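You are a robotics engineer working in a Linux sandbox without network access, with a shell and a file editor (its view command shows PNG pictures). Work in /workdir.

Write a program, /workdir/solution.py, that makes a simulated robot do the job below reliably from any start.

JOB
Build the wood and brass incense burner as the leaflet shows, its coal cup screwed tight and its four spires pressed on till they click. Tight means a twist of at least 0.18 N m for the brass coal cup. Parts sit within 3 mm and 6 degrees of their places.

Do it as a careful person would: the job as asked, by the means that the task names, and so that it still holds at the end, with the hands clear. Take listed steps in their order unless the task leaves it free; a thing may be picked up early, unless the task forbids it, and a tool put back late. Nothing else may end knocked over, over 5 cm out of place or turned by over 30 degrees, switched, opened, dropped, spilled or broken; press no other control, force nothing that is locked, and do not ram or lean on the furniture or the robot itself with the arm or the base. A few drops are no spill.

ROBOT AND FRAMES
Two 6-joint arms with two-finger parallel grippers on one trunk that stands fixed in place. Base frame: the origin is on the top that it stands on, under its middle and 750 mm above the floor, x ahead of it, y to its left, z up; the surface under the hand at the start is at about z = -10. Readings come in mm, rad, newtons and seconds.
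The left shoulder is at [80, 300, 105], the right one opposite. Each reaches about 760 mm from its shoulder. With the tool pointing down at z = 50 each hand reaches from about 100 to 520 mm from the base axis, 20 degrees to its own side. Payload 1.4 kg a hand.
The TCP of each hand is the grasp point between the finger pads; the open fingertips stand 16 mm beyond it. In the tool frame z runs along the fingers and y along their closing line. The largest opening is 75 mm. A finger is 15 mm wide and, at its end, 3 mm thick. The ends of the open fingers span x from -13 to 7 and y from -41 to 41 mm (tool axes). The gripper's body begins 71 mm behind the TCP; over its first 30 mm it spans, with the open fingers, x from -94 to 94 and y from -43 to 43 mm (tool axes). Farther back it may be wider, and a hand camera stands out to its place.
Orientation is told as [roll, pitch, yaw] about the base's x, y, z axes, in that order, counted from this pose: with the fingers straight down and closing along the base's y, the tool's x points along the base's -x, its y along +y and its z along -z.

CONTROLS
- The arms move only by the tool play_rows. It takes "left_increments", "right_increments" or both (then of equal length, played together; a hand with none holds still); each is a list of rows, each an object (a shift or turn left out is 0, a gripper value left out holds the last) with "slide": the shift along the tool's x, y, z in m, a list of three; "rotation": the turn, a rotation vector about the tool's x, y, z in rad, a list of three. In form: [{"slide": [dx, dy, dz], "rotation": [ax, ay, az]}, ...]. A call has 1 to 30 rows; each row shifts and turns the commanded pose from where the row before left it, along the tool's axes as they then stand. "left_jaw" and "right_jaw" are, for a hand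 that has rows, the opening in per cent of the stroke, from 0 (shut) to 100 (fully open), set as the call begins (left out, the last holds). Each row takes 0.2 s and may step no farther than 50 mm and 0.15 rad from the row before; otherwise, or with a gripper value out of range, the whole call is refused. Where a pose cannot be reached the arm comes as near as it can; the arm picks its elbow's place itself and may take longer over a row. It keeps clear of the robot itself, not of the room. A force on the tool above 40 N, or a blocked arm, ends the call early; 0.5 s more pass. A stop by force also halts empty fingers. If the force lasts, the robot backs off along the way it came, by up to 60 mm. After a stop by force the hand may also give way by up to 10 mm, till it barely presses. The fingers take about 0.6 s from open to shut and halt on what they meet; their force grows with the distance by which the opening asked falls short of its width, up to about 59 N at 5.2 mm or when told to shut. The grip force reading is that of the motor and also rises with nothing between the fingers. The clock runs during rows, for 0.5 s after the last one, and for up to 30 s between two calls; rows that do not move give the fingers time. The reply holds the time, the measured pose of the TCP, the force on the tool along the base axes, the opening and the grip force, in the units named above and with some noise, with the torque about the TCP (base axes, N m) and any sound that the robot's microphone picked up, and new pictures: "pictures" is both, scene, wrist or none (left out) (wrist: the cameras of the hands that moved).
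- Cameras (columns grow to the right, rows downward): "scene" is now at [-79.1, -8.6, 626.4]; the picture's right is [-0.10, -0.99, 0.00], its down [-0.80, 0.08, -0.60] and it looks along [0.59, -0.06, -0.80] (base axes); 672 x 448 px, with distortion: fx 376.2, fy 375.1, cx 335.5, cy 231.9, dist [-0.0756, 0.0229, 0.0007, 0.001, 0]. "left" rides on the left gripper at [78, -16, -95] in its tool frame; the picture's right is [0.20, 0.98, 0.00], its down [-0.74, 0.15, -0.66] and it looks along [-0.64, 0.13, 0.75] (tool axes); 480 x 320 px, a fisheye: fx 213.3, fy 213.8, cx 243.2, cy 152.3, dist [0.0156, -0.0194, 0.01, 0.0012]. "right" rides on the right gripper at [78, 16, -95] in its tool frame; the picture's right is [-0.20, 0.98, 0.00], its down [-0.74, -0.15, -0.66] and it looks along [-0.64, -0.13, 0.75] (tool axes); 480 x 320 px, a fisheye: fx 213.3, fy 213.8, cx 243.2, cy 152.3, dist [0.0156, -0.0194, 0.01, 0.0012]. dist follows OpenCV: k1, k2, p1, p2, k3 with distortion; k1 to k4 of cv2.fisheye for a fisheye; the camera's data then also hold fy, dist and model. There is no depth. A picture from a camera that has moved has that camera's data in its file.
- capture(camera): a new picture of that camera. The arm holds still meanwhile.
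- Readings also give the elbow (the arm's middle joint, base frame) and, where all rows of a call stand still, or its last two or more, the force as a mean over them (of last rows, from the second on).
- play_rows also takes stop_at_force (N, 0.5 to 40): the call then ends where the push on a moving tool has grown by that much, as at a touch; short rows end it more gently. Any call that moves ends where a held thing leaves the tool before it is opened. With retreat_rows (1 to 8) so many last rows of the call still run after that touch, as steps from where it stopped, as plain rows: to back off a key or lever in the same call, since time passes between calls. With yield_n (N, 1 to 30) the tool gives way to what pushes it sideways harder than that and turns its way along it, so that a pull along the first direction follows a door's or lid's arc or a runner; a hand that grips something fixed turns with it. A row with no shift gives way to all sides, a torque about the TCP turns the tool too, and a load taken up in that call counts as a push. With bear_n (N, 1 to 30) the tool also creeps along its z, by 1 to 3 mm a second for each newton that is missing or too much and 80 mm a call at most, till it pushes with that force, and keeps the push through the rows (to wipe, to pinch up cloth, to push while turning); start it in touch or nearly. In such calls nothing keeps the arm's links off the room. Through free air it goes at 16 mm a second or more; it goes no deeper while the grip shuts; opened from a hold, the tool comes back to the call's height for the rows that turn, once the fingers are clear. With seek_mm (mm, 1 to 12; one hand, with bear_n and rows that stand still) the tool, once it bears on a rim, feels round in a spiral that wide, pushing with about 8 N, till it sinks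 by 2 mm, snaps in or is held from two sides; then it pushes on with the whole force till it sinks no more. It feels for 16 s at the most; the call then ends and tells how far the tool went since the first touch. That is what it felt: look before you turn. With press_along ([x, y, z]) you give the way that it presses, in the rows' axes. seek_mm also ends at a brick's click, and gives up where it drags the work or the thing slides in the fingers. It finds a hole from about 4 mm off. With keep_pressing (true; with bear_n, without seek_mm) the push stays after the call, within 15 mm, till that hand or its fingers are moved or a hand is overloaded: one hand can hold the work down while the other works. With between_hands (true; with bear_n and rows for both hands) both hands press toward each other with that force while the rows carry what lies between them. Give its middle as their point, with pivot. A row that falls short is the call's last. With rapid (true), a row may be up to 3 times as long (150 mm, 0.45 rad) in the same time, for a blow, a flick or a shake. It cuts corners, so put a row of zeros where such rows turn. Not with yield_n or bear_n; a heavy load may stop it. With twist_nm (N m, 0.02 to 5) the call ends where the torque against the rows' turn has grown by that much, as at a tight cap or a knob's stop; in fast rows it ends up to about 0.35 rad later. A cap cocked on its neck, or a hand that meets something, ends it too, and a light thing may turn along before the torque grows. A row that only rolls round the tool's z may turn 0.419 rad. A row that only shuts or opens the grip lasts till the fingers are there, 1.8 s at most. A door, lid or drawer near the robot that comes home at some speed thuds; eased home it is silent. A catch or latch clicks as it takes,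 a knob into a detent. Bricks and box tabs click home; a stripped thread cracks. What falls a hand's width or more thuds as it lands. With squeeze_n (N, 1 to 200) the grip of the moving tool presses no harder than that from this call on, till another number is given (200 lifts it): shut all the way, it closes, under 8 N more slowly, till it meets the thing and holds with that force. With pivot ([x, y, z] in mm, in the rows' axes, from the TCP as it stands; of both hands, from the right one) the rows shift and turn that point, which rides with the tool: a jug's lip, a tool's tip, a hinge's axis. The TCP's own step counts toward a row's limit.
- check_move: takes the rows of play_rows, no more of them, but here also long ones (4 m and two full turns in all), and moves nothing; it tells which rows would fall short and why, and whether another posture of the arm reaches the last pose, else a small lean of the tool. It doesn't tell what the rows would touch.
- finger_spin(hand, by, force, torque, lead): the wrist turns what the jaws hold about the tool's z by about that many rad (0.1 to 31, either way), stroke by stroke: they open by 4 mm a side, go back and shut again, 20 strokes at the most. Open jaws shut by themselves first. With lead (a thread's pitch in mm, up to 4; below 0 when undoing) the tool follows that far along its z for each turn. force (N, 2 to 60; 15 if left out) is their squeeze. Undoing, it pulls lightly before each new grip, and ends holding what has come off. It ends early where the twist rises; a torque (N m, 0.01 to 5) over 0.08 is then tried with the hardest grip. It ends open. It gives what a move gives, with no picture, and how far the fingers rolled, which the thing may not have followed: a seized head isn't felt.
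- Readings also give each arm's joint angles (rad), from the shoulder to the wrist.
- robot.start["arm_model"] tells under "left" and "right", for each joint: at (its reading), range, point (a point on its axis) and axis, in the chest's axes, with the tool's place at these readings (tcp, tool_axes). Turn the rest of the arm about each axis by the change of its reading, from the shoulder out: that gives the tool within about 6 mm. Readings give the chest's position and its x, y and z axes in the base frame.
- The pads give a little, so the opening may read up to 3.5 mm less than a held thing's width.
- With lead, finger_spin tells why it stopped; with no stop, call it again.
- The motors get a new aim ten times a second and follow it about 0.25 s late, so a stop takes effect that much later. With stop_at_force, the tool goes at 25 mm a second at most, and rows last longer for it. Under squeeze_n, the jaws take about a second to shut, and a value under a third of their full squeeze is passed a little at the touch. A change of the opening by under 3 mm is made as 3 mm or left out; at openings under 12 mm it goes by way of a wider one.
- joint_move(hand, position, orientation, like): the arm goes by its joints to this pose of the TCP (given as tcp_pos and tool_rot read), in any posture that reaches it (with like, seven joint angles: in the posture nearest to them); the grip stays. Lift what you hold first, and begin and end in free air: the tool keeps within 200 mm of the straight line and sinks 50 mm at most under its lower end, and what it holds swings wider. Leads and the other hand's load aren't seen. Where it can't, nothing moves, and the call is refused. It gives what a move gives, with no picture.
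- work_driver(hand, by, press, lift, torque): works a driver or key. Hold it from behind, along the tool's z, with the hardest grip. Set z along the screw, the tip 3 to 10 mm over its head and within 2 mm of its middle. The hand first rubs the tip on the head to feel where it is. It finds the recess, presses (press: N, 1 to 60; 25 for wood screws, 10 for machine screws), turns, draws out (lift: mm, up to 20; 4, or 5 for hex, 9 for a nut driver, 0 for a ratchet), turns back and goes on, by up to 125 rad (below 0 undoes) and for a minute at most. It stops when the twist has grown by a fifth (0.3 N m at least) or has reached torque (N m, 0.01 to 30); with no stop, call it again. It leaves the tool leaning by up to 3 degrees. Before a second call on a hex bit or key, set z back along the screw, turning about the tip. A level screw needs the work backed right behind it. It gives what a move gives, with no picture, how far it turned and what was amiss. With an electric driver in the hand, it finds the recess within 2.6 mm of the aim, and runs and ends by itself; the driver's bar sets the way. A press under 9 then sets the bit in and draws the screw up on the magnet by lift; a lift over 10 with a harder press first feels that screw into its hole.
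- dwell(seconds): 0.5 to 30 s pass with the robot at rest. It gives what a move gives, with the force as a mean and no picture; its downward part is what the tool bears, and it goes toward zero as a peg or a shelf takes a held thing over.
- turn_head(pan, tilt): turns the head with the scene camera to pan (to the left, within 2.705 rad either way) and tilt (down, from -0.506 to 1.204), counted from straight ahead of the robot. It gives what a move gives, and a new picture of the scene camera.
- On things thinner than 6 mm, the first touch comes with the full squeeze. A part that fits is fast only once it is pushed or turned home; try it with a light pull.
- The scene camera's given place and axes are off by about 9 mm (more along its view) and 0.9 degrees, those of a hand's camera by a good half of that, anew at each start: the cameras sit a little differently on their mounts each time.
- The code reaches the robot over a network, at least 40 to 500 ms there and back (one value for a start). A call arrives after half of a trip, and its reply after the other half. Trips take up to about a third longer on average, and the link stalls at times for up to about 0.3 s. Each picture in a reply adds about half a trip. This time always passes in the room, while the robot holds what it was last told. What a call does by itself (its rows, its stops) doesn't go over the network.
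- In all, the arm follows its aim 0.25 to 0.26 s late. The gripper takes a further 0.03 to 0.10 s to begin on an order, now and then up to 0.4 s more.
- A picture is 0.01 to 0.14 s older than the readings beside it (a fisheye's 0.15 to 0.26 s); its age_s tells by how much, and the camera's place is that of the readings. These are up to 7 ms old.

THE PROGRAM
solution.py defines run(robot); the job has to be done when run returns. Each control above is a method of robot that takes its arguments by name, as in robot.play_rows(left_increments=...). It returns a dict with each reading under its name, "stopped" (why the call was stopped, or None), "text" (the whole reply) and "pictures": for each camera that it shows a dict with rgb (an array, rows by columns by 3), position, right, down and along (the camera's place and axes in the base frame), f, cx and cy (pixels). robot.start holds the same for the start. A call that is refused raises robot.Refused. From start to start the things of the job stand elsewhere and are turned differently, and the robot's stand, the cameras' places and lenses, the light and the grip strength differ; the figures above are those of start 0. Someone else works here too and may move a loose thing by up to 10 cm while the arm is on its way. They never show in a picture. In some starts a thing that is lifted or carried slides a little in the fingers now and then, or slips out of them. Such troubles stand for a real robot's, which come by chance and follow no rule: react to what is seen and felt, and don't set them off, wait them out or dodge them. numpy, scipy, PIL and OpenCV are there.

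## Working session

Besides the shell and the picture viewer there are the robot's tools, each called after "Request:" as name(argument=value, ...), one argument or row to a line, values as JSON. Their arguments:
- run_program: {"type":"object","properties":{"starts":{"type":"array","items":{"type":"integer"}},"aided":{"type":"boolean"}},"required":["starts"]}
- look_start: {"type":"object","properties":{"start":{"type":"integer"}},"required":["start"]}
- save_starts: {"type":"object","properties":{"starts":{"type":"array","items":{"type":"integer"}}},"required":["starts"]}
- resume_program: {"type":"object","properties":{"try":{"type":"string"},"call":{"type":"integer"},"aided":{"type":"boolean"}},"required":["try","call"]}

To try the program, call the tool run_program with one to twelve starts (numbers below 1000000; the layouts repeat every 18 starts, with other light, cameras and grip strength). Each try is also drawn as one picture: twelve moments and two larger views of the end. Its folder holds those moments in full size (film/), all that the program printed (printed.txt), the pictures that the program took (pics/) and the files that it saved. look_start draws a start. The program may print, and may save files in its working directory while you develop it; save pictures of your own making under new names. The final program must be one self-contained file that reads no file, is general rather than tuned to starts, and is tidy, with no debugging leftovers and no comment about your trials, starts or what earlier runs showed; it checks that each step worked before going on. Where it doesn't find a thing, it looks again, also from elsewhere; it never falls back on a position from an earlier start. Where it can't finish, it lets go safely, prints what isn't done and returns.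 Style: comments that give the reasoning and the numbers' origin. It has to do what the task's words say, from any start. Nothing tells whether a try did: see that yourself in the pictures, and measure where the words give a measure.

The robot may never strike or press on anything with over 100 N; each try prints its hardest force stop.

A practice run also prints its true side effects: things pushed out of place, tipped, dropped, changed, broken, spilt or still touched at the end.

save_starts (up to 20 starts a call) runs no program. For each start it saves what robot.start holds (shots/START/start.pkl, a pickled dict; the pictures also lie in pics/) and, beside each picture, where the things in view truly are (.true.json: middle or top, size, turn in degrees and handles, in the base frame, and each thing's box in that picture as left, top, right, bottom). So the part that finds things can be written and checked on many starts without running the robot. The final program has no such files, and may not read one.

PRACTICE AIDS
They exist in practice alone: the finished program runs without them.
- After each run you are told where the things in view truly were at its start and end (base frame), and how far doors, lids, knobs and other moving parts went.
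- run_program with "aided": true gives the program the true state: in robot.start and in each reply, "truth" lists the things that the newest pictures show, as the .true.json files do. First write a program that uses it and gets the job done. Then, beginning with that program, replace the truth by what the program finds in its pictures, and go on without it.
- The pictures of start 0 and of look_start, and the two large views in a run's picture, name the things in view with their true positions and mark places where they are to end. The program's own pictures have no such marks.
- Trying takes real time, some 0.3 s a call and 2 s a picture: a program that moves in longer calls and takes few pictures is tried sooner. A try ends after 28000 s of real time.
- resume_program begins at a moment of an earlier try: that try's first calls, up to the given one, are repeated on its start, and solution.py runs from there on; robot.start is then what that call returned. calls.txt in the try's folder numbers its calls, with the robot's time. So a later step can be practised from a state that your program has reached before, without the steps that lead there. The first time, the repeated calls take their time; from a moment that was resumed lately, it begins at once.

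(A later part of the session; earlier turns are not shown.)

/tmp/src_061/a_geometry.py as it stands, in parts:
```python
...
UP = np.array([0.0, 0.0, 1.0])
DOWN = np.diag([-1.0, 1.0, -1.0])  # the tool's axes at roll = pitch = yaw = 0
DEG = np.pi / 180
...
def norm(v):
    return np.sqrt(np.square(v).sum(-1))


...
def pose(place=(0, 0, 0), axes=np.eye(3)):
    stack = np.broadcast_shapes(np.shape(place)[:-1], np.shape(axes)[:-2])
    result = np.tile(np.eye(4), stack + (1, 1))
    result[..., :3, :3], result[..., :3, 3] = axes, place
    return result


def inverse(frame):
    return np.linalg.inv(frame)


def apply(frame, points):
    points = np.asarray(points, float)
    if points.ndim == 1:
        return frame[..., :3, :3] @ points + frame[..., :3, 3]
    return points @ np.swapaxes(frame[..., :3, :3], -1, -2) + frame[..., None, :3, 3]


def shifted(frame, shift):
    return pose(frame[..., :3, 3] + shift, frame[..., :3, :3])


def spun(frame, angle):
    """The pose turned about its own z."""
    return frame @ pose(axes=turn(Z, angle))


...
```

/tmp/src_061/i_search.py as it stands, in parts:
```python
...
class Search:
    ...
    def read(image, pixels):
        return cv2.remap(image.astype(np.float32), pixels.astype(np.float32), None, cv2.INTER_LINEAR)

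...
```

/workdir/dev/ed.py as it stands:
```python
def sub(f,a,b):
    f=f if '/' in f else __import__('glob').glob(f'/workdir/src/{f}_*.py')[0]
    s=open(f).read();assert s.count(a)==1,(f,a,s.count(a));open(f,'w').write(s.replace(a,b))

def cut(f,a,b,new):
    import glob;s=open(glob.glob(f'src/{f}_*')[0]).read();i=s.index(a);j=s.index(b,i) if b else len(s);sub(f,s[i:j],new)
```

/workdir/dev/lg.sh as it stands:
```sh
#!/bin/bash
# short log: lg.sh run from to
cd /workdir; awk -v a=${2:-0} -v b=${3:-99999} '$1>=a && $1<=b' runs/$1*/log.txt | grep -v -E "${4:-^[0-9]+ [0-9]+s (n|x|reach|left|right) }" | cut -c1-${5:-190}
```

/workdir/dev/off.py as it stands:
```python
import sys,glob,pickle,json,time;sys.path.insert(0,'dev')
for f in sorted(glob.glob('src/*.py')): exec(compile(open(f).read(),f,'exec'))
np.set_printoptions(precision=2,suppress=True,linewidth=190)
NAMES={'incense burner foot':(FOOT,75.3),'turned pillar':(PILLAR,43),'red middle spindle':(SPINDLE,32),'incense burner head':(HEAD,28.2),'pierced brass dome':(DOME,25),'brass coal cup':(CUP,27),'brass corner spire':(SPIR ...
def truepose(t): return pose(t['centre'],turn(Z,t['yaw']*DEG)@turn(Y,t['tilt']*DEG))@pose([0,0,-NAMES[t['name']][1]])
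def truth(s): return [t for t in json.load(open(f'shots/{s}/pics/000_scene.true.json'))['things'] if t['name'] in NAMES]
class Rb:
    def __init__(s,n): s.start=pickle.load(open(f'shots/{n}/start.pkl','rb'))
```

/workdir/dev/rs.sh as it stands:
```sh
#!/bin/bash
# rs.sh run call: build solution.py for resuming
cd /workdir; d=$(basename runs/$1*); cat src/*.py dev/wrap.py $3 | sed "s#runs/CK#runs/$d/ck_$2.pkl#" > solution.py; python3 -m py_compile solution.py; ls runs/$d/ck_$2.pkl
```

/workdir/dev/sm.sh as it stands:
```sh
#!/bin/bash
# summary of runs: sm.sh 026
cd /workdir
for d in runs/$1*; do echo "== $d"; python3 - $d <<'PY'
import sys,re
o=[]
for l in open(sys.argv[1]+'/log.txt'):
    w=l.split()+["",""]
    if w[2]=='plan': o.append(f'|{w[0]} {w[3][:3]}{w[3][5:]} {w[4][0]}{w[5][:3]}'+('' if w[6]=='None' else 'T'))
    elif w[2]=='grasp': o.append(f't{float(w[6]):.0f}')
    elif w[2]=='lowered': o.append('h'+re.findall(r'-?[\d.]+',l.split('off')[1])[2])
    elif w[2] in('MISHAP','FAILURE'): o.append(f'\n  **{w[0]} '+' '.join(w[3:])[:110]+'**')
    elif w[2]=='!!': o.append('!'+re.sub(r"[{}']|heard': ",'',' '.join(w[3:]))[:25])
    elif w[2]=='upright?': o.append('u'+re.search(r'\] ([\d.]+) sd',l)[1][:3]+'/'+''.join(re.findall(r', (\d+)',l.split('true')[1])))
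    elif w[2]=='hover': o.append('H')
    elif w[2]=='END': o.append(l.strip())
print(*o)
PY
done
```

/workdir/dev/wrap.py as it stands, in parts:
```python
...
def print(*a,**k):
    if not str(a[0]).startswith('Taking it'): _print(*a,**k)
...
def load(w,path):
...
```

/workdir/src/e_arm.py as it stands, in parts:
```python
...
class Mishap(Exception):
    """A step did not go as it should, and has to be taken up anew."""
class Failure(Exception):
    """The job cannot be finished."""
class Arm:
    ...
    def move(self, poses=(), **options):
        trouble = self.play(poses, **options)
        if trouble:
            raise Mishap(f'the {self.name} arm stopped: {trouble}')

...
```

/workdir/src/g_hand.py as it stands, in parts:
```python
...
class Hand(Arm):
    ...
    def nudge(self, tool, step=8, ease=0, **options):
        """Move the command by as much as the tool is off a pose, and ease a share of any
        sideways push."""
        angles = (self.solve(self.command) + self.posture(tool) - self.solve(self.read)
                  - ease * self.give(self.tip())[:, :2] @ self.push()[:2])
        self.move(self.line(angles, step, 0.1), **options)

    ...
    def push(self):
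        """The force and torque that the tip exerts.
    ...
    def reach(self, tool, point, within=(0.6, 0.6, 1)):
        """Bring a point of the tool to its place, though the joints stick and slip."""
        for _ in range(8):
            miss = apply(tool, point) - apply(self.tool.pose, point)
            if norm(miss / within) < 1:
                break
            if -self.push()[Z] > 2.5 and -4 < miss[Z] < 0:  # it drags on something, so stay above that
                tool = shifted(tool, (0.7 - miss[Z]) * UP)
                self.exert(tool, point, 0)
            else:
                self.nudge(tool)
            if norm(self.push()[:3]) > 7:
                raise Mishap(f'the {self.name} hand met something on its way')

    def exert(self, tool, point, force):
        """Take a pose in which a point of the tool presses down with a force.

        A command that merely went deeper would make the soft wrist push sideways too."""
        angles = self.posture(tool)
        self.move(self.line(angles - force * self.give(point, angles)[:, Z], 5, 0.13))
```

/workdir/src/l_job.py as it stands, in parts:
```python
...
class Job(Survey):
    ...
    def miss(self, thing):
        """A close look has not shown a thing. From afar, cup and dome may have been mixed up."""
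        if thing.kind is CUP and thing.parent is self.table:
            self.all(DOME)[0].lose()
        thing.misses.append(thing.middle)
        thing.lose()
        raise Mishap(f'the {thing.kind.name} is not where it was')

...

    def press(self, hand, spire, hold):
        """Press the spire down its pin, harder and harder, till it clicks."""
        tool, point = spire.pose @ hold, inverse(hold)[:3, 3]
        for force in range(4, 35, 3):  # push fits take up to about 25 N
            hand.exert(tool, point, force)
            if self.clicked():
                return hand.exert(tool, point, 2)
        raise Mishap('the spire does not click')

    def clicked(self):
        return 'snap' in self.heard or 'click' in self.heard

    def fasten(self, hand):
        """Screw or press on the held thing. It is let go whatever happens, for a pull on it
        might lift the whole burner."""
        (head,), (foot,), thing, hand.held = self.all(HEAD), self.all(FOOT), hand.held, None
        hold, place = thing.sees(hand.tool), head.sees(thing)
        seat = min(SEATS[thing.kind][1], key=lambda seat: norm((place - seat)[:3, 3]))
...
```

```bash
cd /workdir && ls -ld --time-style=+%H:%M runs/06[0-5]* runs/066_start104 runs/066_start115 | awk '{printf "%s %s; ",$6,$7}'; echo; dev/lg.sh 066_start112 444 455 'zzz' 150; tail -2 runs/066_start112/log.txt | cut -c1-150; python3 - <<'E'
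import pickle
rec=pickle.load(open('runs/066_start112/rec.pkl','rb'))
for i in range(448,456):
    r=rec[i][2]
    if 'left_tcp_pos' in r: print(i,rec[i][0],r['left_tcp_pos'],r['left_wrist_force'],r['left_joint angles'])
E
dev/lg.sh 066_start112 515 531 'pic|TRUE' 140;  dev/lg.sh 066_start112 596 602 'pic|TRUE' 140
```

```text
09:40 runs/060_start100; 09:57 runs/061_start91; 10:35 runs/062_start98; 11:09 runs/063_start98; 11:54 runs/064_start98; 12:28 runs/065_start98; 13:00 runs/066_start104; 13:07 runs/066_start115; 
444 718s   pic85 r: head+94(0.8,0.1) cup+72(0.6,0.2)
444 718s ADVANCE spire
444 718s plan spire3 left 1.22 None 0.37
449 732s   pic86 l: spire3+90(2.9,-0.2) spire0+97(0.3,0.1)
451 735s   pic87 l: spire3+93(0.3,0.1) spire0+97(0.1,-0.1)
453 737s   pic88 l: spire3+83(0.1,0.0) spire0+97(0.1,0.2)
454 739s MISHAP the left hand met something on its way
454 739s DISENGAGE
716 1163s left [[-0.8 -0.5 0.2 -1.6 0.4 -2. ] [ 0. -0.7 -0.3 -1.3 -0.3 0. ] [ 0. -0. 0. 0. 0. -0. ]] [-3.5 -6.1 2.6] [ 5.2 0.5 -6. ]
716 1163s right [[-1.4 -0.4 0.7 1.2 1.4 -1.6] [ 0. -0.5 0.3 -0.4 -0.7 0. ] [-0. -0. -0. -0. -0. 0. ]] [ 2.5 -3.8 -3.9] [ 1.7 0.8 -4. ]
448 joint_move [315.4, 315.2, 55.7] [-0.3, 0.4, -0.2] [-0.141, 0.143, 0.0, 1.957, 1.063, 1.56, 0.454]
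450 play_rows [312.0, 315.9, 26.5] [0.4, 0.3, 1.4] [-0.145, 0.175, 0.0, 2.044, 0.949, 1.562, 0.452]
452 play_rows [312.5, 316.0, 12.3] [-0.1, -0.6, 7.0] [-0.147, 0.202, 0.0, 2.07, 0.899, 1.56, 0.447]
454 play_rows [312.5, 316.3, 12.0] [-0.9, -0.9, 13.3] [-0.148, 0.204, 0.0, 2.07, 0.897, 1.56, 0.445]
455 play_rows [316.8, 310.1, 12.9] [1.2, -1.9, 11.6] [-0.145, 0.201, 0.0, 2.07, 0.885, 1.525, 0.454]
518 850s reach 1 [-0.3 0.7 -1.5] push [ 0.6 -0.1 -0.3]
519 852s grasp left spire2 tilt 30.12 push [ 0.5 -0.2 -0.6] tz -69 20 F [ 0.4 2. -1.8] w 13.7
520 854s x (4,) off [ 1.3 0.5 -0.4] [ 0. -0.3 0. ] push [-0.1 -0.1 -3.9] tz 10 10 F [-1.3 1.9 -5.6] w 13.7
521 855s x (7,) off [-0.3 1.6 -1.2] [ 0.2 -0.4 -0.3] push [ 0. 0. -6.8] tz 10 -40 F [ 1. -3. -6.1] w 13.7
522 857s x (10,) off [ 0.3 1.6 -1.5] [ 0.4 -0.5 -0.2] push [ 0. -0. -9.7] tz -1 0 F [ -0. 1. -10.8] w 13.7
523 858s x (13,) off [ 1.2 1.6 -2. ] [ 0.5 -0.5 -0.2] push [ -0.1 0. -12.5] tz 32 30 F [ 0.7 -0.7 -12. ] w 13.7
524 859s x (16,) off [ 2.1 2.5 -2.8] [ 0.9 -0.8 -0.1] push [ -0.1 -0.1 -15.4] tz 14 20 F [ 0.7 -0.9 -14.7] w 13.7
525 861s x (19,) off [ 1.6 3.4 -3.4] [ 0.9 -0.9 -0.3] push [ -0.1 0.1 -18.4] tz 29 30 F [ -0. -0.1 -18.2] w 13.7
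526 862s x (22,) off [ 2.5 4.6 -5.6] [ 1.4 -1.1 -0.3] push [ -0.1 0.3 -20.9] tz 14 50 F [ 0.2 -0.5 -21.1] w 13.7
527 864s x (25,) off [ 2.8 4.2 -8.6] [ 1.7 -1.5 -0.3] push [ -0.5 0.8 -22.9] tz 30 20 F [ -0.9 0.6 -22.6] w 13.7
528 865s x (28,) off [ 3.1 4. -10.2] [ 1.9 -1.5 -0.3] push [ -0.8 1.1 -25.4] tz 40 50 F [ 0.7 -0.7 -23.8] w 13.7
529 866s x (31,) off [ 3.2 4.3 -10.6] [ 2.1 -1.6 -0.3] push [ -0.8 1.3 -28.3] tz 47 20 F [ 0.4 -0.2 -27.1] w 13.7
530 868s x (34,) off [ 3.5 4.4 -11.2] [ 2.1 -1.6 -0.3] push [ -0.9 1.4 -31.2] tz 54 20 F [ -0. -0. -32.] w 13.7
530 868s MISHAP the spire does not click
596 983s x (13,) off [-0.5 2.6 -1.1] [ 0.4 -0.2 -0.3] push [ 0.2 0.1 -13. ] tz 6 20 F [ 1.1 -3. -10.3] w 13.7
597 985s x (16,) off [ 0.6 2.8 -1.8] [ 0.7 -0.3 -0.2] push [ 0.1 0. -15.8] tz 11 10 F [ 0.6 -1.9 -15.7] w 13.7
598 986s x (19,) off [ 0.9 3.3 -2.4] [ 0.8 -0.4 -0.2] push [ 0. 0.1 -18.7] tz 9 -20 F [ 0.8 -1.3 -17.9] w 13.7
599 988s !! {'heard': 'snap'}
599 988s x (22,) off [ 1.4 3.9 -4.9] [ 1.3 -0.9 -0.3] push [ -0.2 0.4 -21.1] tz 22 -10 F [ 1.3 -0.6 -20.2] w 13.7
600 992s x (2,) off [ 0.4 -0.1 -0.2] [-0.1 -0.1 0. ] push [-0.1 0. -1.9] tz -2 120 F [ 1.3 -1.1 -1. ] w 13.7
```

```bash
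cd /workdir && cat > dev/pr.py <<'E'
import glob,re,sys,pickle,numpy as np
for d in sorted(sum((glob.glob(f'runs/{a}*') for a in sys.argv[1:]),[])):
    out=[];cur=[];snap=False;g=None
    try: L=open(d+'/log.txt').readlines()
    except: continue
    for l in L:
        m=re.search(r' x \((\d+),\) off \[([^\]]*)\].*push \[([^\]]*)\]',l)
        if 'snap' in l: snap=True
        if m and int(m[1])>=4: cur.append((-float(m[3].split()[2]),float(m[2].split()[2])));g=int(l.split()[0])
        elif cur and ('pic' in l or 'MISHAP' in l):
            out.append(f"{cur[-1][0]:.0f}{'' if snap else 'X'}({cur[-1][1]-cur[0][1]:.0f})");cur=[];snap=False
    if out:
        r=pickle.load(open(d+'/rec.pkl','rb'));n0=int(L[-1].split()[0])-len(r)+1;r=r[g-n0][2]
        print(d[14:],f"g{max(r['left_grasp_force'],r['right_grasp_force']):.0f}",*out,end=' | ')
E
python3 dev/pr.py 054 057 059 066
```

```text
72 g59 15(-3) 18(-5) 21(-8) 16(-3) | 87 g52 20(-8) 31X(-9) 14(-5) 18(-4) 14(-5) | 89 g57 22(-7) 20(-5) 12(-2) 22(-9) | 92 g50 21(-7) 12(-3) 16(-3) 21(-8) | 96 g59 18(-8) 16(-6) 21(-12) 17(-6) | 97 g57 15(-3) 19(-6) 19(-6) | 100 g55 12(-3) 15(-6) 20(-6) 18(-4) | 101 g57 18(-5) 20(-7) 15(-4) 16(-4) | 102 g54 21(-6) 19(-7) 24(-10) 21(-9) | 103 g58 12(-3) 15(-4) 18(-4) 18(-6) | 88 g53 19(-9) 21(-8) 16(-5) 18(-6) | 90 g59 16(-3) 21(-7) 22(-14) 13(-2) | 91 g56 18(-4) 21(-6) 18(-4) 15(-4) | 93 g54 20(-8) 18(-4) 18(-3) 16(-3) | 94 g59 13(-3) 22(-10) 20(-8) 22(-8) | 95 g54 19(-7) 12(-3) 18(-4) 22(-9) | 99 g60 15(-5) 18(-5) 18(-5) 18(-5) | 104 g57 15(-3) 18(-4) 15(-4) 15(-4) | 105 g52 15(-3) 15(-5) 22(-10) 20(-6) | 106 g53 18(-7) 18(-5) 17(-6) 12(-3) | 107 g57 19(-8) 16(-5) 15(-3) 13(-3) | 108 g59 18(-4) 18(-5) 18(-5) 12(-2) | 109 g56 12(-3) 16(-3) 15(-4) 15(-4) | 111 g54 12(-2) 19(-7) 18(-4) 21(-6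) | 112 g60 31X(-11) 32X(-11) 32X(-10) 21(-6) | 113 g54 15(-3) 14(-3) 15(-4) 15(-5) | 114 g59 12(-4) 17(-6) 12(-6) 19(-6) | 115 g57 18(-5) 17(-5) 17(-5) 12(-2) | 
```

```bash
cd /workdir && python3 - <<'E'
exec(open('dev/ed.py').read())
cut('l',"    def press(self","    def clicked",'''    def press(self, hand, spire, hold):
        """Press the spire down its pin, harder and harder, till it clicks. Push fits take up to
        25 N, but the pads slide on its sides at 20 N, so the fingertips bear on its cone."""
        point = FINGERTIP * UP + [1, 0, 0]
        tool = spire.pose @ pose(27 * UP, hold[:3, :3]) @ pose(-point)  # it is 6 mm thick there
        hand.exert(hand.tool.pose, point, 0.5)
        hand.move(opening=22, still=3)
        hand.reach(shifted(tool, UP), point, (1.2, 1.2, 2))
        hand.move(opening=6, still=5)
        for force in range(4, 35, 5):
            hand.exert(tool, point, force)
            if self.clicked():
                return hand.exert(tool, point, 0)
        hand.exert(tool, point, 0)
        raise Mishap('the spire does not click')

''')
cut('g',"            if norm(miss / within) < 1:","    def exert","""            if -self.push()[Z] > 2.5 and -4 < miss[Z] < 0:  # it drags on something, so stay above that
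                tool = shifted(tool, (0.7 - miss[Z]) * UP)
                self.exert(tool, point, 0)
            elif norm(miss / within) < 1:
                break
            elif norm(self.push()[:3]) > 7:
                raise Mishap(f'the {self.name} hand met something on its way')
            else:
                self.nudge(tool)

""")
sub('l',"FINGERTIP * UP + [1, 0, 0]","np.array([1, 0, 16])")
E
grep -n "FINGER_SECTIONS" -A4 src/b_shapes.py | head -12; ls runs/066_start112/ck_*|tr '\n' ' ' | sed 's#runs/066_start112/##g'; dev/rs.sh 066_start112 534
```

```text
170:FINGER_SECTIONS = [(16, -5.6, 5.3, 0.15, 2.75), (3.9, -16.6, 5.3, 0.15, 5.0),
171-                   (-11, -30.5, 5.3, 1.0, 7.65), (-42, -58.5, 5.6, 2.9, 20.4),
172-                   (-66, -80, 6, 3, 26)]
173-
174-
--
181:                for z, rear, front, inner, outer in FINGER_SECTIONS]
182-        blocks += [Block(FINGER, cuts[i], cuts[i + 1], i == 0) for i in range(pieces)]
183-    return Shape(blocks)
184-
185-
ck_137.pkl ck_170.pkl ck_19.pkl ck_211.pkl ck_248.pkl ck_444.pkl ck_454.pkl ck_456.pkl ck_464.pkl ck_466.pkl ck_508.pkl ck_534.pkl ck_535.pkl ck_559.pkl ck_560.pkl ck_583.pkl ck_584.pkl ck_603.pkl ck_611.pkl ck_613.pkl ck_621.pkl ck_623.pkl ck_631.pkl ck_633.pkl ck_64.pkl ck_641.pkl ck_643.pkl ck_651.pkl ck_653.pkl ck_661.pkl ck_663.pkl ck_671.pkl ck_673.pkl ck_681.pkl ck_683.pkl ck_691.pkl ck_693.pkl ck_701.pkl ck_703.pkl ck_711.pkl ck_99.pkl runs/066_start112/ck_534.pkl
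```

```bash
cd /workdir && python3 - <<'E'
exec(open('dev/ed.py').read())
sub('l',"np.array([1, 0, 16])","16 * UP")
E
dev/rs.sh 066_start112 508
```

```text
runs/066_start112/ck_508.pkl
```

Request:
resume_program(
  try="066_start112",
  call=508,
  aided=true,
)

```text
start 112: the program ran to its end; ended at 1293 s after 258 calls; force stops 0; side effects: none; picture: runs/067_start112/film.png
truly, at the start (base frame, mm): incense burner foot middle [284.0, -118.0, 72.0], turned 11.0 degrees; turned pillar middle [373.0, 164.0, 48.0], turned -90.0 degrees; turned pillar middle [373.0, 112.0, 48.0], turned -90.0 degrees; turned pillar middle [321.0, 164.0, 48.0], turned -90.0 degrees; turned pillar middle [321.0, 112.0, 48.0], turned -90.0 degrees; red middle spindle middle [359.0, 292.0, 28.0], turned -28.0 degrees; incense burner head middle [249.0, -399.0, 24.0], turned -147.0 degrees; pierced brass dome middle [513.0, -202.0, 21.0], turned 109.0 degrees; brass coal cup middle [522.0, -103.0, 23.0], turned 49.0 degrees; brass corner spire middle [335.0, -11.0, 4.0], turned -158.0 degrees; brass corner spire middle [323.0, 239.0, 4.0], turned 90.0 degrees; brass corner spire middle [158.0, 38.0, 4.0], turned 113.0 degrees; brass corner spire middle [310.0, 316.0, 4.0], turned 32.0 degrees; pillar holder middle [347.0, 138.0, 6.0], turned -90.0 degrees; leaflet middle [597.0, 206.0, 129.0], turned -107.0 degrees; tin of brass polish middle [647.0, -496.0, 10.0], turned -84.0 degrees
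truly, at the end (base frame, mm): incense burner foot middle [292.0, -117.0, 72.0], turned 17.0 degrees; turned pillar middle [313.0, -80.0, 82.0], turned -89.0 degrees; turned pillar middle [255.0, -96.0, 82.0], turned -88.0 degrees; turned pillar middle [272.0, -154.0, 82.0], turned -104.0 degrees; incense burner head middle [293.0, -117.0, 142.0], turned 16.0 degrees; pierced brass dome middle [513.0, -202.0, 21.0], turned 109.0 degrees; brass coal cup middle [292.0, -117.0, 163.0], turned -11.0 degrees; brass corner spire middle [335.0, -11.0, 4.0], turned -158.0 degrees; brass corner spire middle [323.0, 239.0, 4.0], turned 90.0 degrees; brass corner spire middle [357.0, -153.0, 180.0], turned 74.0 degrees; brass corner spire middle [310.0, 316.0, 4.0], turned 32.0 degrees
FAILURE too many moves have failed
```

```bash
cd /workdir; dev/sm.sh 067; grep " x (\|snap" runs/067*/log.txt | cut -c1-130 | sed 's/tz.*F/F/' | head -42
```

```text
== runs/067_start112
t40 !stopped: stopped in row 3 
  **529 the left arm stopped: stopped in row 3 (left hand): the held thing left the tool; the commanded pose is now th** t30 !stopped: stopped in row 2 
  **556 the right arm stopped: stopped in row 22 (right hand): the held thing left the tool; the commanded pose is now** |560 spi2 r3.7 t40 h1.4 
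  **598 the spire does not click  ** t40 
  **624 the spire does not click  ** t30 
  **649 the spire does not click  ** t30 !stopped: stopped in row 1 
  **673 the right arm stopped: stopped in row 18 (right hand): the held thing left the tool; the commanded pose is now** t48 !stopped: stopped in row 7 
  **701 the left arm stopped: stopped in row 7 (left hand): the arm was blocked; the commanded pose is now the measure** t48 
  **730 the spire does not click  ** t48 
  **760 the spire does not click  ** 
  **764 too many moves have failed  ** 766 1293s END cpu 37.17
521 854s x (0.5,) off [ 1.2 -0.1 0.5] [ 0.3 -0.9 0. ] push [ 0.1 -0.1 -0.6] F [0.8 1. 0.3] w 13.7
526 862s x (4,) off [ 0.7 1.3 18.9] [-0.3 -0. 0.2] push [-0.6 0.4 -3.6] F [-2.6 3.9 -6.2] w 6.5
527 863s x (9,) off [ 0.2 2.2 15.5] [ 0.2 -0.3 0.1] push [-0.9 0.8 -7.7] F [-2. 1.5 -8. ] w 6.5
528 865s x (14,) off [ 1.6 2.1 11.5] [ 1. -0.9 0.3] push [ -1.4 1.2 -11.6] F [-1.1 0.1 -9.2] w 6.8
544 897s x (0.5,) off [-0.2 -0.7 0.9] [-0.6 0. 0. ] push [-0. 0. -0.5] F [ 0.8 -0.6 -1.5] w 13.7
549 904s x (4,) off [-3.6 0.5 22.3] [ 0.1 -0.1 0.1] push [ 0.3 0.4 -4.9] F [ 1. 1.5 -2.6] w 6.5
550 906s x (9,) off [-4. 2.6 21.8] [0.3 0.2 0.2] push [ 0.6 0.2 -9.8] F [ 0.6 2.4 -8.4] w 6.5
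551 907s x (14,) off [-6.6 2.4 19.9] [0.5 0.9 0.2] push [ 0.5 0.2 -14.5] F [ 0.1 -0.7 -14.1] w 6.5
552 909s x (19,) off [-10.8 2.6 14.6] [0.7 2.4 0.2] push [ 0.1 -0.4 -17.8] F [ 0.4 -2.2 -16.5] w 7.2
553 911s x (24,) off [-12.5 3.9 11.5] [0.9 3.3 0.3] push [ -0.2 -1. -21.7] F [ -0.1 -0.7 -20.3] w 8.0
554 912s x (29,) off [-14.9 4.5 9.2] [1.1 4.2 0.5] push [ -0.6 -1.5 -26.3] F [ 1. -0.2 -23.4] w 8.4
555 914s x (34,) off [-17.6 5.3 6.7] [1.4 5. 0.5] push [ -0.9 -2. -30.8] F [ -0.4 -0.9 -26.9] w 9.1
586 964s x (0.5,) off [-0.2 -0.5 1.9] [-0. -0.7 -0.1] push [-0. -0. -0.7] F [ 0.4 -0.4 -0.3] w 13.7
591 972s x (4,) off [-8.3 -4.4 17.1] [-0.7 1.5 -0.6] push [ 0.6 1.2 -4.1] F [-0.8 1.1 -4. ] w 5.3
592 974s x (9,) off [-26. -4.3 -2.8] [-0.5 7.5 -1.1] push [ 0.3 0.7 -3.9] F [ 0.8 1.5 -1.7] w 5.3
593 975s x (14,) off [-26.9 -4.1 -3.3] [-0.5 7.9 -1.3] push [-0.1 0.4 -9.1] F [-1.2 0.5 -9.2] w 5.3
594 977s x (19,) off [-29. -3.8 -4.8] [-0.2 8.5 -1.4] push [ -0.6 0.1 -14.2] F [ -1. 1.6 -14.1] w 5.3
595 979s x (24,) off [-30.9 -5.1 -7.2] [-0. 9.1 -1.6] push [ -1.4 -0.2 -18.8] F [ -1.8 0.8 -18.6] w 5.3
596 981s x (29,) off [-31.2 -3.4 -10.6] [ 0.1 10. -1.6] push [ -2.6 -1.5 -22.3] F [ -3.2 -0. -22.3] w 5.3
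597 982s x (34,) off [-32. -3.9 -11.5] [ 0.3 10.3 -1.6] push [ -3.4 -1.7 -27.6] F [ -2.4 0.2 -27.2] w 5.3
598 989s x (0,) off [-13.9 -2.7 13.8] [-0. 2.7 -0.5] push [1.3 1.3 0.4] F [ 0.2 1.5 -0.3] w 5.3
611 1009s x (0.5,) off [-0.4 -0.3 1.1] [-0.7 -0. -0.1] push [ 0.1 0.1 -0.6] F [-0.1 -0.1 -0.2] w 14.1
616 1017s x (4,) off [-14.2 -2.1 10.7] [-0.2 3. -0.5] push [ 0.8 0.9 -3. ] F [-0.1 0.6 -1.5] w 5.7
617 1019s x (9,) off [-24.9 -2.6 -2.8] [ 0.1 7.2 -0.6] push [ 0.1 0.5 -4.4] F [-1.5 -0.7 -4.8] w 5.7
618 1021s x (14,) off [-25.7 -1.8 -3.9] [ 0.1 7.2 -0.7] push [-0.4 0.1 -9.5] F [-0.1 0.5 -9.2] w 5.7
619 1023s x (19,) off [-28. -2.1 -5.5] [ 0.2 8.1 -0.8] push [ -0.8 -0.1 -14.6] F [ -0.2 -0.4 -14.6] w 5.7
620 1025s x (24,) off [-29.5 -1.7 -9.8] [ 0.4 9.1 -0.9] push [ -2. -0.9 -18.2] F [ -2.7 -1.2 -18.1] w 5.7
621 1026s x (29,) off [-30.2 -0.4 -11.7] [ 0.5 9.3 -0.8] push [ -2.9 -1.6 -22.9] F [ -0.8 0.7 -22.4] w 5.7
622 1028s x (34,) off [-31. -0.9 -12.3] [ 0.6 9.6 -0.9] push [ -3.6 -1.8 -28.2] F [ -2.7 -1. -25.7] w 5.7
624 1036s x (0,) off [-12.1 -2.5 14.2] [-0.4 2.2 -0.4] push [1.1 1.3 0.2] F [ 0.8 -0.3 -0.9] w 5.7
637 1057s x (0.5,) off [-0.1 -1. 0.6] [ 0. -0. -0.2] push [-0.1 0. -0.5] F [ 1.3 -0.1 -0.9] w 13.7
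642 1064s x (4,) off [-2. -0. 20.8] [-0.2 0. -0.1] push [ 0.2 0.1 -4.5] F [ 1.4 -0.3 -1.8] w 7.2
643 1066s x (9,) off [-2.8 -0.1 20.2] [-0.2 0.1 0.1] push [ 0.2 0.1 -9.5] F [ -1.5 -0.7 -10.4] w 7.2
644 1068s x (14,) off [-4.8 -0.3 18.7] [-0.1 0.6 0. ] push [ 0.2 0.1 -14.3] F [ -1. 0.7 -14.5] w 7.2
645 1069s x (19,) off [-8.3 -0.1 13.5] [ 0. 2.2 -0. ] push [ -0.4 -0.3 -17.7] F [ -0. 0.5 -18.3] w 7.6
646 1071s x (24,) off [-10.6 -1.5 9. ] [ 0.2 3.3 -0.1] push [ -1.2 -0.6 -21.3] F [ -2.3 -1.1 -23.5] w 8.4
647 1073s x (29,) off [-11.7 -0.5 7.8] [ 0.2 3.6 -0.2] push [ -1.5 -0.9 -26.2] F [ -0. -0.2 -25. ] w 8.4
648 1074s x (34,) off [-12.8 -0.2 6.2] [ 0.1 4. -0.1] push [ -2. -1.2 -30.8] F [ 0.1 1.8 -29.1] w 8.7
649 1080s x (0,) off [-4.5 -1.5 20.3] [ 0. 0.5 -0.3] push [ 0.5 0.5 -0.6] F [-0.4 0.1 -1.6] w 6.5
662 1100s x (0.5,) off [-0.1 -0.3 0.8] [-0.2 0.2 0. ] push [ 0. 0. -0.4] F [-1.3 -0.1 -1.1] w 13.7
666 1107s x (4,) off [-1.7 -1.4 21. ] [-0.3 -0.1 -0.3] push [ 0.1 0.3 -4.4] F [ 2. 0.9 -2.1] w 7.6
667 1109s x (9,) off [-2.7 -0.7 20.1] [-0.1 0.2 -0.1] push [ 0.1 0.1 -9.2] F [ 2.1 0.6 -7.1] w 7.6
```

```bash
cd /workdir && python3 - <<'E'
exec(open('dev/ed.py').read())
cut('l',"    def press(self","    def clicked",'''    def press(self, hand, spire, hold):
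        """Press the spire down its pin, harder and harder, till it clicks."""
        tool, point = spire.pose @ hold, apply(inverse(hold), 5 * UP)
        for force in range(4, 35, 3):  # push fits take up to about 25 N
            # Pushing from wherever the arm has bent to leaves no moment that would cock it.
            hand.exert(hand.tool.pose, point, force)
            if self.clicked():
                break
        hand.exert(tool, point, 2)
        if not self.clicked():
            raise Mishap('the spire does not click')

''')
E
python3 - <<'E'
exec(open('/workdir/dev/off.py').read())
rec=pickle.load(open('/workdir/runs/066_start112/rec.pkl','rb'))
for ep in (range(523,531),range(548,556),range(595,600)):
  for i in ep:
    r=rec[i][2];h='left' if r['left_grip_width']<15 else 'right'
    R=Rotation.from_euler('xyz',r[h+'_tool_rot']).as_matrix()@DOWN;F=np.array(r[h+'_wrist_force']);T=1e3*np.array(r[h+'_wrist_torque'])
    p=R@[0,0,10]-[0,0,8];M=T-np.cross(p,F)
    s=[t for t in r['truth'] if 'spire' in t['name'] and t['centre'][2]>100]
    print(i,h[0],F,(R.T@M).round(),r[h+'_grasp_force'],[(t['centre'][2],t['tilt']) for t in s])
E
cat > dev/x8.py <<'E'
_pr=Job.press
def xp(s,*a): _pr(s,*a);raise Failure('done')
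Job.press=xp
E
dev/rs.sh 066_start112 508 dev/x8.py
```

```text
523 l [-0.7  0.7 12. ] [-21.  45. -23.] 59.0 [(180.0, 1)]
524 l [-0.7  0.9 14.7] [-13.  55. -15.] 59.0 [(179.0, 1)]
525 l [ 0.   0.1 18.2] [-30.  58. -19.] 59.0 [(179.0, 1)]
526 l [-0.2  0.5 21.1] [-29. 130. -42.] 58.9 [(179.0, 1)]
527 l [ 0.9 -0.6 22.6] [  4. 109. -25.] 58.9 [(179.0, 1)]
528 l [-0.7  0.7 23.8] [-20.  18. -45.] 59.4 [(179.0, 1)]
529 l [-0.4  0.2 27.1] [-30.  43.  -8.] 59.3 [(179.0, 1)]
530 l [ 0.  0. 32.] [  5.  59. -25.] 58.8 [(179.0, 1)]
548 l [ 0.2 -0.6 13.2] [ 0. 78. 40.] 58.7 [(180.0, 0)]
549 l [-0.1  1.1 15.5] [ -6.  30. -16.] 59.2 [(180.0, 0)]
550 l [-1.5  2.4 16.8] [-48. -44.   9.] 58.9 [(179.0, 0)]
551 l [ 0.3 -1.6 23. ] [-76. 153.  75.] 59.0 [(179.0, 0)]
552 l [-1.1 -0.6 22.8] [-59.  40.  35.] 58.8 [(179.0, 0)]
553 l [-0.1 -0.3 25.8] [-15.  60.  -6.] 59.2 [(179.0, 0)]
554 l [-0.9  0.  26.9] [-27.  34.  -0.] 59.2 [(179.0, 0)]
555 l [-0.7  0.7 30.5] [ -7. -16. -29.] 58.8 [(179.0, 1)]
595 l [ 0.7 -1.  10.3] [-46.  89.   8.] 58.8 [(180.0, 0)]
596 l [-1.1  3.  10.3] [ 59.  -0. -45.] 59.0 [(180.0, 1)]
597 l [-0.6  1.9 15.7] [-22.  25.   5.] 58.7 [(179.0, 1)]
598 l [-0.8  1.3 17.9] [25. 77. 10.] 59.2 [(179.0, 1)]
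599 l [-1.3  0.6 20.2] [-213. -110.  122.] 59.6 [(179.0, 0)]
runs/066_start112/ck_508.pkl
```

Request:
resume_program(
  try="066_start112",
  call=508,
  aided=true,
)

```text
start 112: the program ran to its end; ended at 933 s after 55 calls; force stops 0; side effects: none; picture: runs/068_start112/film.png
truly, at the start (base frame, mm): incense burner foot middle [284.0, -118.0, 72.0], turned 11.0 degrees; turned pillar middle [373.0, 164.0, 48.0], turned -90.0 degrees; turned pillar middle [373.0, 112.0, 48.0], turned -90.0 degrees; turned pillar middle [321.0, 164.0, 48.0], turned -90.0 degrees; turned pillar middle [321.0, 112.0, 48.0], turned -90.0 degrees; red middle spindle middle [359.0, 292.0, 28.0], turned -28.0 degrees; incense burner head middle [249.0, -399.0, 24.0], turned -147.0 degrees; pierced brass dome middle [513.0, -202.0, 21.0], turned 109.0 degrees; brass coal cup middle [522.0, -103.0, 23.0], turned 49.0 degrees; brass corner spire middle [335.0, -11.0, 4.0], turned -158.0 degrees; brass corner spire middle [323.0, 239.0, 4.0], turned 90.0 degrees; brass corner spire middle [158.0, 38.0, 4.0], turned 113.0 degrees; brass corner spire middle [310.0, 316.0, 4.0], turned 32.0 degrees; pillar holder middle [347.0, 138.0, 6.0], turned -90.0 degrees; leaflet middle [597.0, 206.0, 129.0], turned -107.0 degrees; tin of brass polish middle [647.0, -496.0, 10.0], turned -84.0 degrees
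truly, at the end (base frame, mm): incense burner foot middle [286.0, -120.0, 72.0], turned 11.0 degrees; turned pillar middle [310.0, -85.0, 82.0], turned -95.0 degrees; turned pillar middle [251.0, -96.0, 82.0], turned -94.0 degrees; turned pillar middle [262.0, -155.0, 82.0], turned -110.0 degrees; red middle spindle middle [287.0, -120.0, 82.0], turned -93.0 degrees; incense burner head middle [286.0, -120.0, 142.0], turned 10.0 degrees; pierced brass dome middle [513.0, -202.0, 21.0], turned 109.0 degrees; brass coal cup middle [286.0, -120.0, 163.0], turned -17.0 degrees; brass corner spire middle [335.0, -11.0, 4.0], turned -158.0 degrees; brass corner spire middle [323.0, 239.0, 4.0], turned 90.0 degrees; brass corner spire middle [226.0, -77.0, 179.0], turned -125.0 degrees; brass corner spire middle [310.0, 316.0, 4.0], turned 32.0 degrees
FAILURE done
```

```bash
cd /workdir; grep " x (\|snap" runs/068*/log.txt | cut -c1-130 | sed 's/tz.*F/F/' | head -24
```

```text
521 855s x (4,) off [ 1.1 0.7 -0.5] [ 0.2 -1. -0.3] push [ 0. 0.2 -3.9] F [-1. 0.2 -3.7] w 13.7
522 856s x (7,) off [ 1.5 0.7 -1. ] [ 0.3 -1. -0.3] push [-0.1 0.1 -6.8] F [-0.6 2.8 -9. ] w 13.7
523 858s x (10,) off [ 1.2 1.3 -1.8] [ 0.5 -1. -0.3] push [ 0. 0.1 -9.8] F [ -0.1 2.1 -10.8] w 13.7
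524 860s x (13,) off [ 0.8 3.3 -3. ] [ 0.9 -1.3 -0.6] push [ 0.2 -0. -12.9] F [ 0.3 -2.1 -10.7] w 13.7
525 861s x (16,) off [ 1.5 3.3 -3.5] [ 0.9 -1.4 -0.4] push [ -0.1 0.1 -15.9] F [ 0.1 -0.4 -16.6] w 13.7
526 863s x (19,) off [ 2.5 4.6 -5.9] [ 1.3 -1.8 -0.5] push [ -0.2 0.2 -18.5] F [ -0.9 0.4 -19.4] w 13.7
527 864s x (22,) off [ 3.4 3.9 -10.3] [ 1.8 -2.1 -0.4] push [ -0.8 0.8 -20.5] F [ -0.4 -0.5 -18.6] w 13.7
528 866s x (25,) off [ 3.8 4. -11. ] [ 1.8 -2.2 -0.4] push [ -0.2 0.2 -24.8] F [ 0.9 -0.3 -25.1] w 13.7
529 867s x (28,) off [ 3.7 4.4 -11.5] [ 2. -2.1 -0.5] push [ -0.1 0.1 -27.9] F [ -0.9 -0.7 -27.9] w 13.7
530 869s x (31,) off [ 3.6 4.6 -12.1] [ 2.1 -2.3 -0.6] push [ -0.2 0.2 -30.8] F [ 1.2 -3.1 -28.7] w 13.7
531 870s x (34,) off [ 3.4 5.2 -12.6] [ 2.1 -2.4 -0.7] push [ -0.1 0.1 -33.9] F [ 1.2 -2.3 -32.3] w 13.7
533 878s x (2,) off [ 0.2 0.9 -0. ] [0.3 0.2 0.4] push [ 0.4 -0.2 -2.1] F [ 0.4 -0.1 -2.4] w 13.7
547 902s x (4,) off [0.6 0.1 0.6] [0.3 0.1 0.1] push [-0.1 0. -3.7] F [ 1.1 -4.2 -0.8] w 13.7
548 903s x (7,) off [ 1.8 -0.2 0.1] [ 0.4 -0.1 0.3] push [-0.2 -0. -6.8] F [ 2. -3.6 -5. ] w 13.7
549 904s x (10,) off [ 2.3 -0.1 -0.3] [ 0.4 -0.3 0.3] push [-0.1 0. -9.9] F [-0.1 -0. -9.7] w 13.7
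550 906s x (13,) off [ 2.6 1. -1.4] [ 0.6 -0.5 0.3] push [ 0. 0.1 -12.8] F [ -0.1 -0.6 -12.8] w 13.7
551 907s x (16,) off [ 2.7 1.8 -2.1] [ 1. -0.8 0.1] push [ 0. 0. -15.8] F [ 0.2 -1.2 -15.2] w 13.7
552 909s x (19,) off [ 3.3 2.1 -2.6] [ 0.9 -0.9 0.2] push [ -0.1 0.1 -18.9] F [ 1.2 -1. -19.1] w 13.7
553 910s x (22,) off [ 3.7 3. -5.3] [ 1.5 -1.4 0.1] push [ -0.2 0.3 -21.2] F [ 0.4 -0.1 -19.7] w 13.7
554 911s x (25,) off [ 2.9 3.5 -9. ] [ 1.8 -1.8 -0.1] push [ -0.3 0.7 -23.7] F [ 1.1 -1.9 -22.5] w 13.7
555 913s x (28,) off [ 3.1 3.5 -9.6] [ 1.9 -2. -0.3] push [ -0.1 0.1 -27.7] F [ 0.3 -0.5 -26.8] w 13.7
556 914s x (31,) off [ 2.5 4. -10.5] [ 2. -2.2 -0.4] push [ -0. 0.2 -30.7] F [ 2.7 -4.2 -28.2] w 13.7
557 916s x (34,) off [ 3. 3.9 -10.7] [ 2. -2.2 -0.4] push [ -0.1 0.1 -33.8] F [ 0.4 -1.5 -32.5] w 13.7
558 922s !! {'heard': 'snap'}
```

```bash
cd /workdir && python3 - <<'E'
exec(open('dev/ed.py').read())
cut('l',"    def press(self","    def clicked",'''    def press(self, hand, spire, hold):
        """Press the spire down its pin, harder and harder, till it clicks. The pads slide on it
        from about 20 N on, so it is turned to and fro, which takes the friction off its hole."""
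        point = inverse(hold)[:3, 3]
        for force, angle in zip((4, 8, *range(12, 31, 2)), itertools.cycle((3 * DEG, -3 * DEG))):
            hand.exert(spun(spire.pose, angle) @ hold, point, force)
            if self.clicked():
                break
        hand.exert(spire.pose @ hold, point, 2)
        if not self.clicked():
            raise Mishap('the spire does not click')

''')
E
dev/rs.sh 066_start112 508 dev/x8.py
```

```text
runs/066_start112/ck_508.pkl
```

Request:
resume_program(
  try="066_start112",
  call=508,
  aided=true,
)

```text
start 112: the program ran to its end; ended at 1481 s after 316 calls; force stops 0; side effects: mab spire2 is still touched; mab pillar3 does not stay where it was left; mab cup does not stay where it was left; mab head does not stay where it was left; mab pillar0 does not stay where it was left; picture: runs/069_start112/film.png
truly, at the start (base frame, mm): incense burner foot middle [284.0, -118.0, 72.0], turned 11.0 degrees; turned pillar middle [373.0, 164.0, 48.0], turned -90.0 degrees; turned pillar middle [373.0, 112.0, 48.0], turned -90.0 degrees; turned pillar middle [321.0, 164.0, 48.0], turned -90.0 degrees; turned pillar middle [321.0, 112.0, 48.0], turned -90.0 degrees; red middle spindle middle [359.0, 292.0, 28.0], turned -28.0 degrees; incense burner head middle [249.0, -399.0, 24.0], turned -147.0 degrees; pierced brass dome middle [513.0, -202.0, 21.0], turned 109.0 degrees; brass coal cup middle [522.0, -103.0, 23.0], turned 49.0 degrees; brass corner spire middle [335.0, -11.0, 4.0], turned -158.0 degrees; brass corner spire middle [323.0, 239.0, 4.0], turned 90.0 degrees; brass corner spire middle [158.0, 38.0, 4.0], turned 113.0 degrees; brass corner spire middle [310.0, 316.0, 4.0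], turned 32.0 degrees; pillar holder middle [347.0, 138.0, 6.0], turned -90.0 degrees; leaflet middle [597.0, 206.0, 129.0], turned -107.0 degrees; tin of brass polish middle [647.0, -496.0, 10.0], turned -84.0 degrees
truly, at the end (base frame, mm): incense burner foot middle [369.0, -318.0, 222.0], turned 26.0 degrees; turned pillar middle [409.0, -334.0, 214.0], turned -84.0 degrees; turned pillar middle [389.0, -280.0, 227.0], turned -84.0 degrees; turned pillar middle [339.0, -303.0, 250.0], turned -84.0 degrees; turned pillar middle [358.0, -358.0, 236.0], turned -98.0 degrees; red middle spindle middle [374.0, -318.0, 231.0], turned -83.0 degrees; incense burner head middle [399.0, -323.0, 286.0], turned 25.0 degrees; pierced brass dome middle [513.0, -202.0, 21.0], turned 109.0 degrees; brass coal cup middle [408.0, -325.0, 305.0], turned -4.0 degrees; brass corner spire middle [335.0, -11.0, 4.0], turned -158.0 degrees; brass corner spire middle [323.0, 239.0, 4.0], turned 90.0 degrees; brass corner spire middle [354.0, -298.0, 350.0], turned 166.0 degrees; brass corner spire middle [310.0, 316.0, 4.0], turned 32.0 degrees
FAILURE the foot cannot be found
```

```bash
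cd /workdir; grep " x (\|snap" runs/069*/log.txt | cut -c1-130 | sed 's/tz.*F/F/' | head -24; grep -n "MISHAP\|ADVANCE spire" runs/057_start87/log.txt | cut -c1-60 | head -8
```

```text
520 854s x (4,) off [0.9 0.7 0.4] [ 0.2 -0.2 2.6] push [ 0. -0.3 -4.2] F [ 0.7 -2.7 -2. ] w 13.7
521 856s x (8,) off [ 1.8 0.5 -0.6] [ 0.1 -0.7 -2.6] push [-0.1 -0.2 -8. ] F [ 0.4 4.7 -9.2] w 13.7
522 857s x (12,) off [ 0.8 2.2 -1.5] [ 0.5 -0.5 2.7] push [ 0. -0.1 -11.9] F [ -0.6 -2.4 -12.1] w 13.7
523 859s x (14,) off [ 2.5 1.7 -2.3] [ 0.5 -1.1 -2.7] push [ -0.1 -0.2 -13.8] F [ 0.2 -0.3 -14.5] w 13.7
524 860s x (16,) off [ 1.4 2.8 -2.2] [ 0.9 -0.5 2.3] push [ -0.1 -0.1 -15.8] F [ 0.3 0.3 -14.7] w 13.7
525 862s x (18,) off [ 3.2 2.9 -4. ] [ 1. -1.2 -2.5] push [ -0. -0. -17.5] F [ 0.1 2.1 -18.9] w 13.7
526 863s x (20,) off [ 1.6 3.5 -3.2] [ 0.9 -0.9 2.3] push [ -0.1 0. -19.7] F [ 0.2 -0.2 -18.7] w 13.7
527 864s x (22,) off [ 4.3 3.5 -6.4] [ 1.2 -1.8 -2.7] push [ -0.5 0.4 -21. ] F [ 0.6 2.2 -20.9] w 13.7
528 865s x (24,) off [ 2.2 4.2 -9.4] [ 1.9 -1.3 2.1] push [ -0.9 1. -21.9] F [ -0.6 -0. -22.4] w 13.7
529 867s x (26,) off [ 4.4 3.9 -10.1] [ 1.4 -1.9 -2.4] push [ -0.8 1.1 -24. ] F [ -0.9 2.5 -24. ] w 13.7
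530 868s x (28,) off [ 2.4 4.3 -10.1] [ 1.8 -1.4 1.9] push [ -1.1 1.2 -25.8] F [ -1. -0.6 -22.9] w 13.7
531 869s x (30,) off [ 5. 4. -10.6] [ 1.8 -2.2 -2.4] push [ -0.8 1.3 -27.9] F [ -1.2 3.2 -26.9] w 13.7
532 876s x (2,) off [0.4 0.6 0.7] [0.3 0. 0. ] push [ 0.3 -0.3 -2.3] F [ 0.2 0.6 -2. ] w 13.7
545 898s x (4,) off [-0.1 0.5 0.6] [0.3 0.2 2.5] push [ 0.1 -0.1 -4.2] F [-0.4 -1.5 -3.2] w 13.7
546 900s x (8,) off [ 1. 0.6 -0.3] [ 0.2 -0.4 -2.4] push [ 0.1 -0.2 -8. ] F [-0.8 1.6 -9. ] w 13.7
547 901s x (12,) off [ 0.1 1.2 -0.6] [ 0.3 -0.1 2.6] push [ 0. 0. -11.9] F [ -1.1 0.7 -13.2] w 13.7
548 903s x (14,) off [ 2.2 1.5 -1.7] [ 0.5 -0.7 -2.5] push [ -0. -0.1 -13.7] F [ 0.7 -1.1 -15.7] w 13.7
549 904s x (16,) off [ 1. 1.9 -1.9] [ 0.6 -0. 2.5] push [ -0. 0.1 -15.7] F [ 0.5 -0.8 -13.9] w 13.7
550 905s x (18,) off [ 3. 2.6 -3.8] [ 0.6 -1. -2.7] push [ -0.2 0.1 -17.3] F [ -0.3 2.7 -18.6] w 13.7
551 906s x (20,) off [ 1.5 3.5 -4. ] [ 1. -0.7 2.2] push [ -0.1 0.2 -19.2] F [ -0.2 -0.6 -19.7] w 13.7
552 907s x (22,) off [ 3.1 3.2 -4.8] [ 0.9 -1.3 -2.6] push [ -0.2 0.2 -21.1] F [ 0.1 1.3 -22.5] w 13.7
553 909s x (24,) off [ 2. 3.1 -8.7] [ 1.5 -0.9 2.1] push [ -0.7 1. -21.7] F [ -0.1 -0.7 -20.4] w 13.7
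554 910s x (26,) off [ 3.6 3.2 -9.3] [ 1.6 -1.6 -2.6] push [ -0.5 1. -23.7] F [ -0.4 2. -22.9] w 13.7
555 911s x (28,) off [ 1.7 3.6 -9.5] [ 1.8 -1. 2.1] push [ -0.7 1.2 -25.5] F [ 0.4 -0.1 -23.5] w 13.7
283:414 714s ADVANCE spire
323:458 789s ADVANCE spire
360:500 861s ADVANCE spire
400:555 947s ADVANCE spire
419:577 986s MISHAP the spire does not click
423:583 999s ADVANCE spire
438:602 1028s ADVANCE spire
470:643 1098s ADVANCE spire
```

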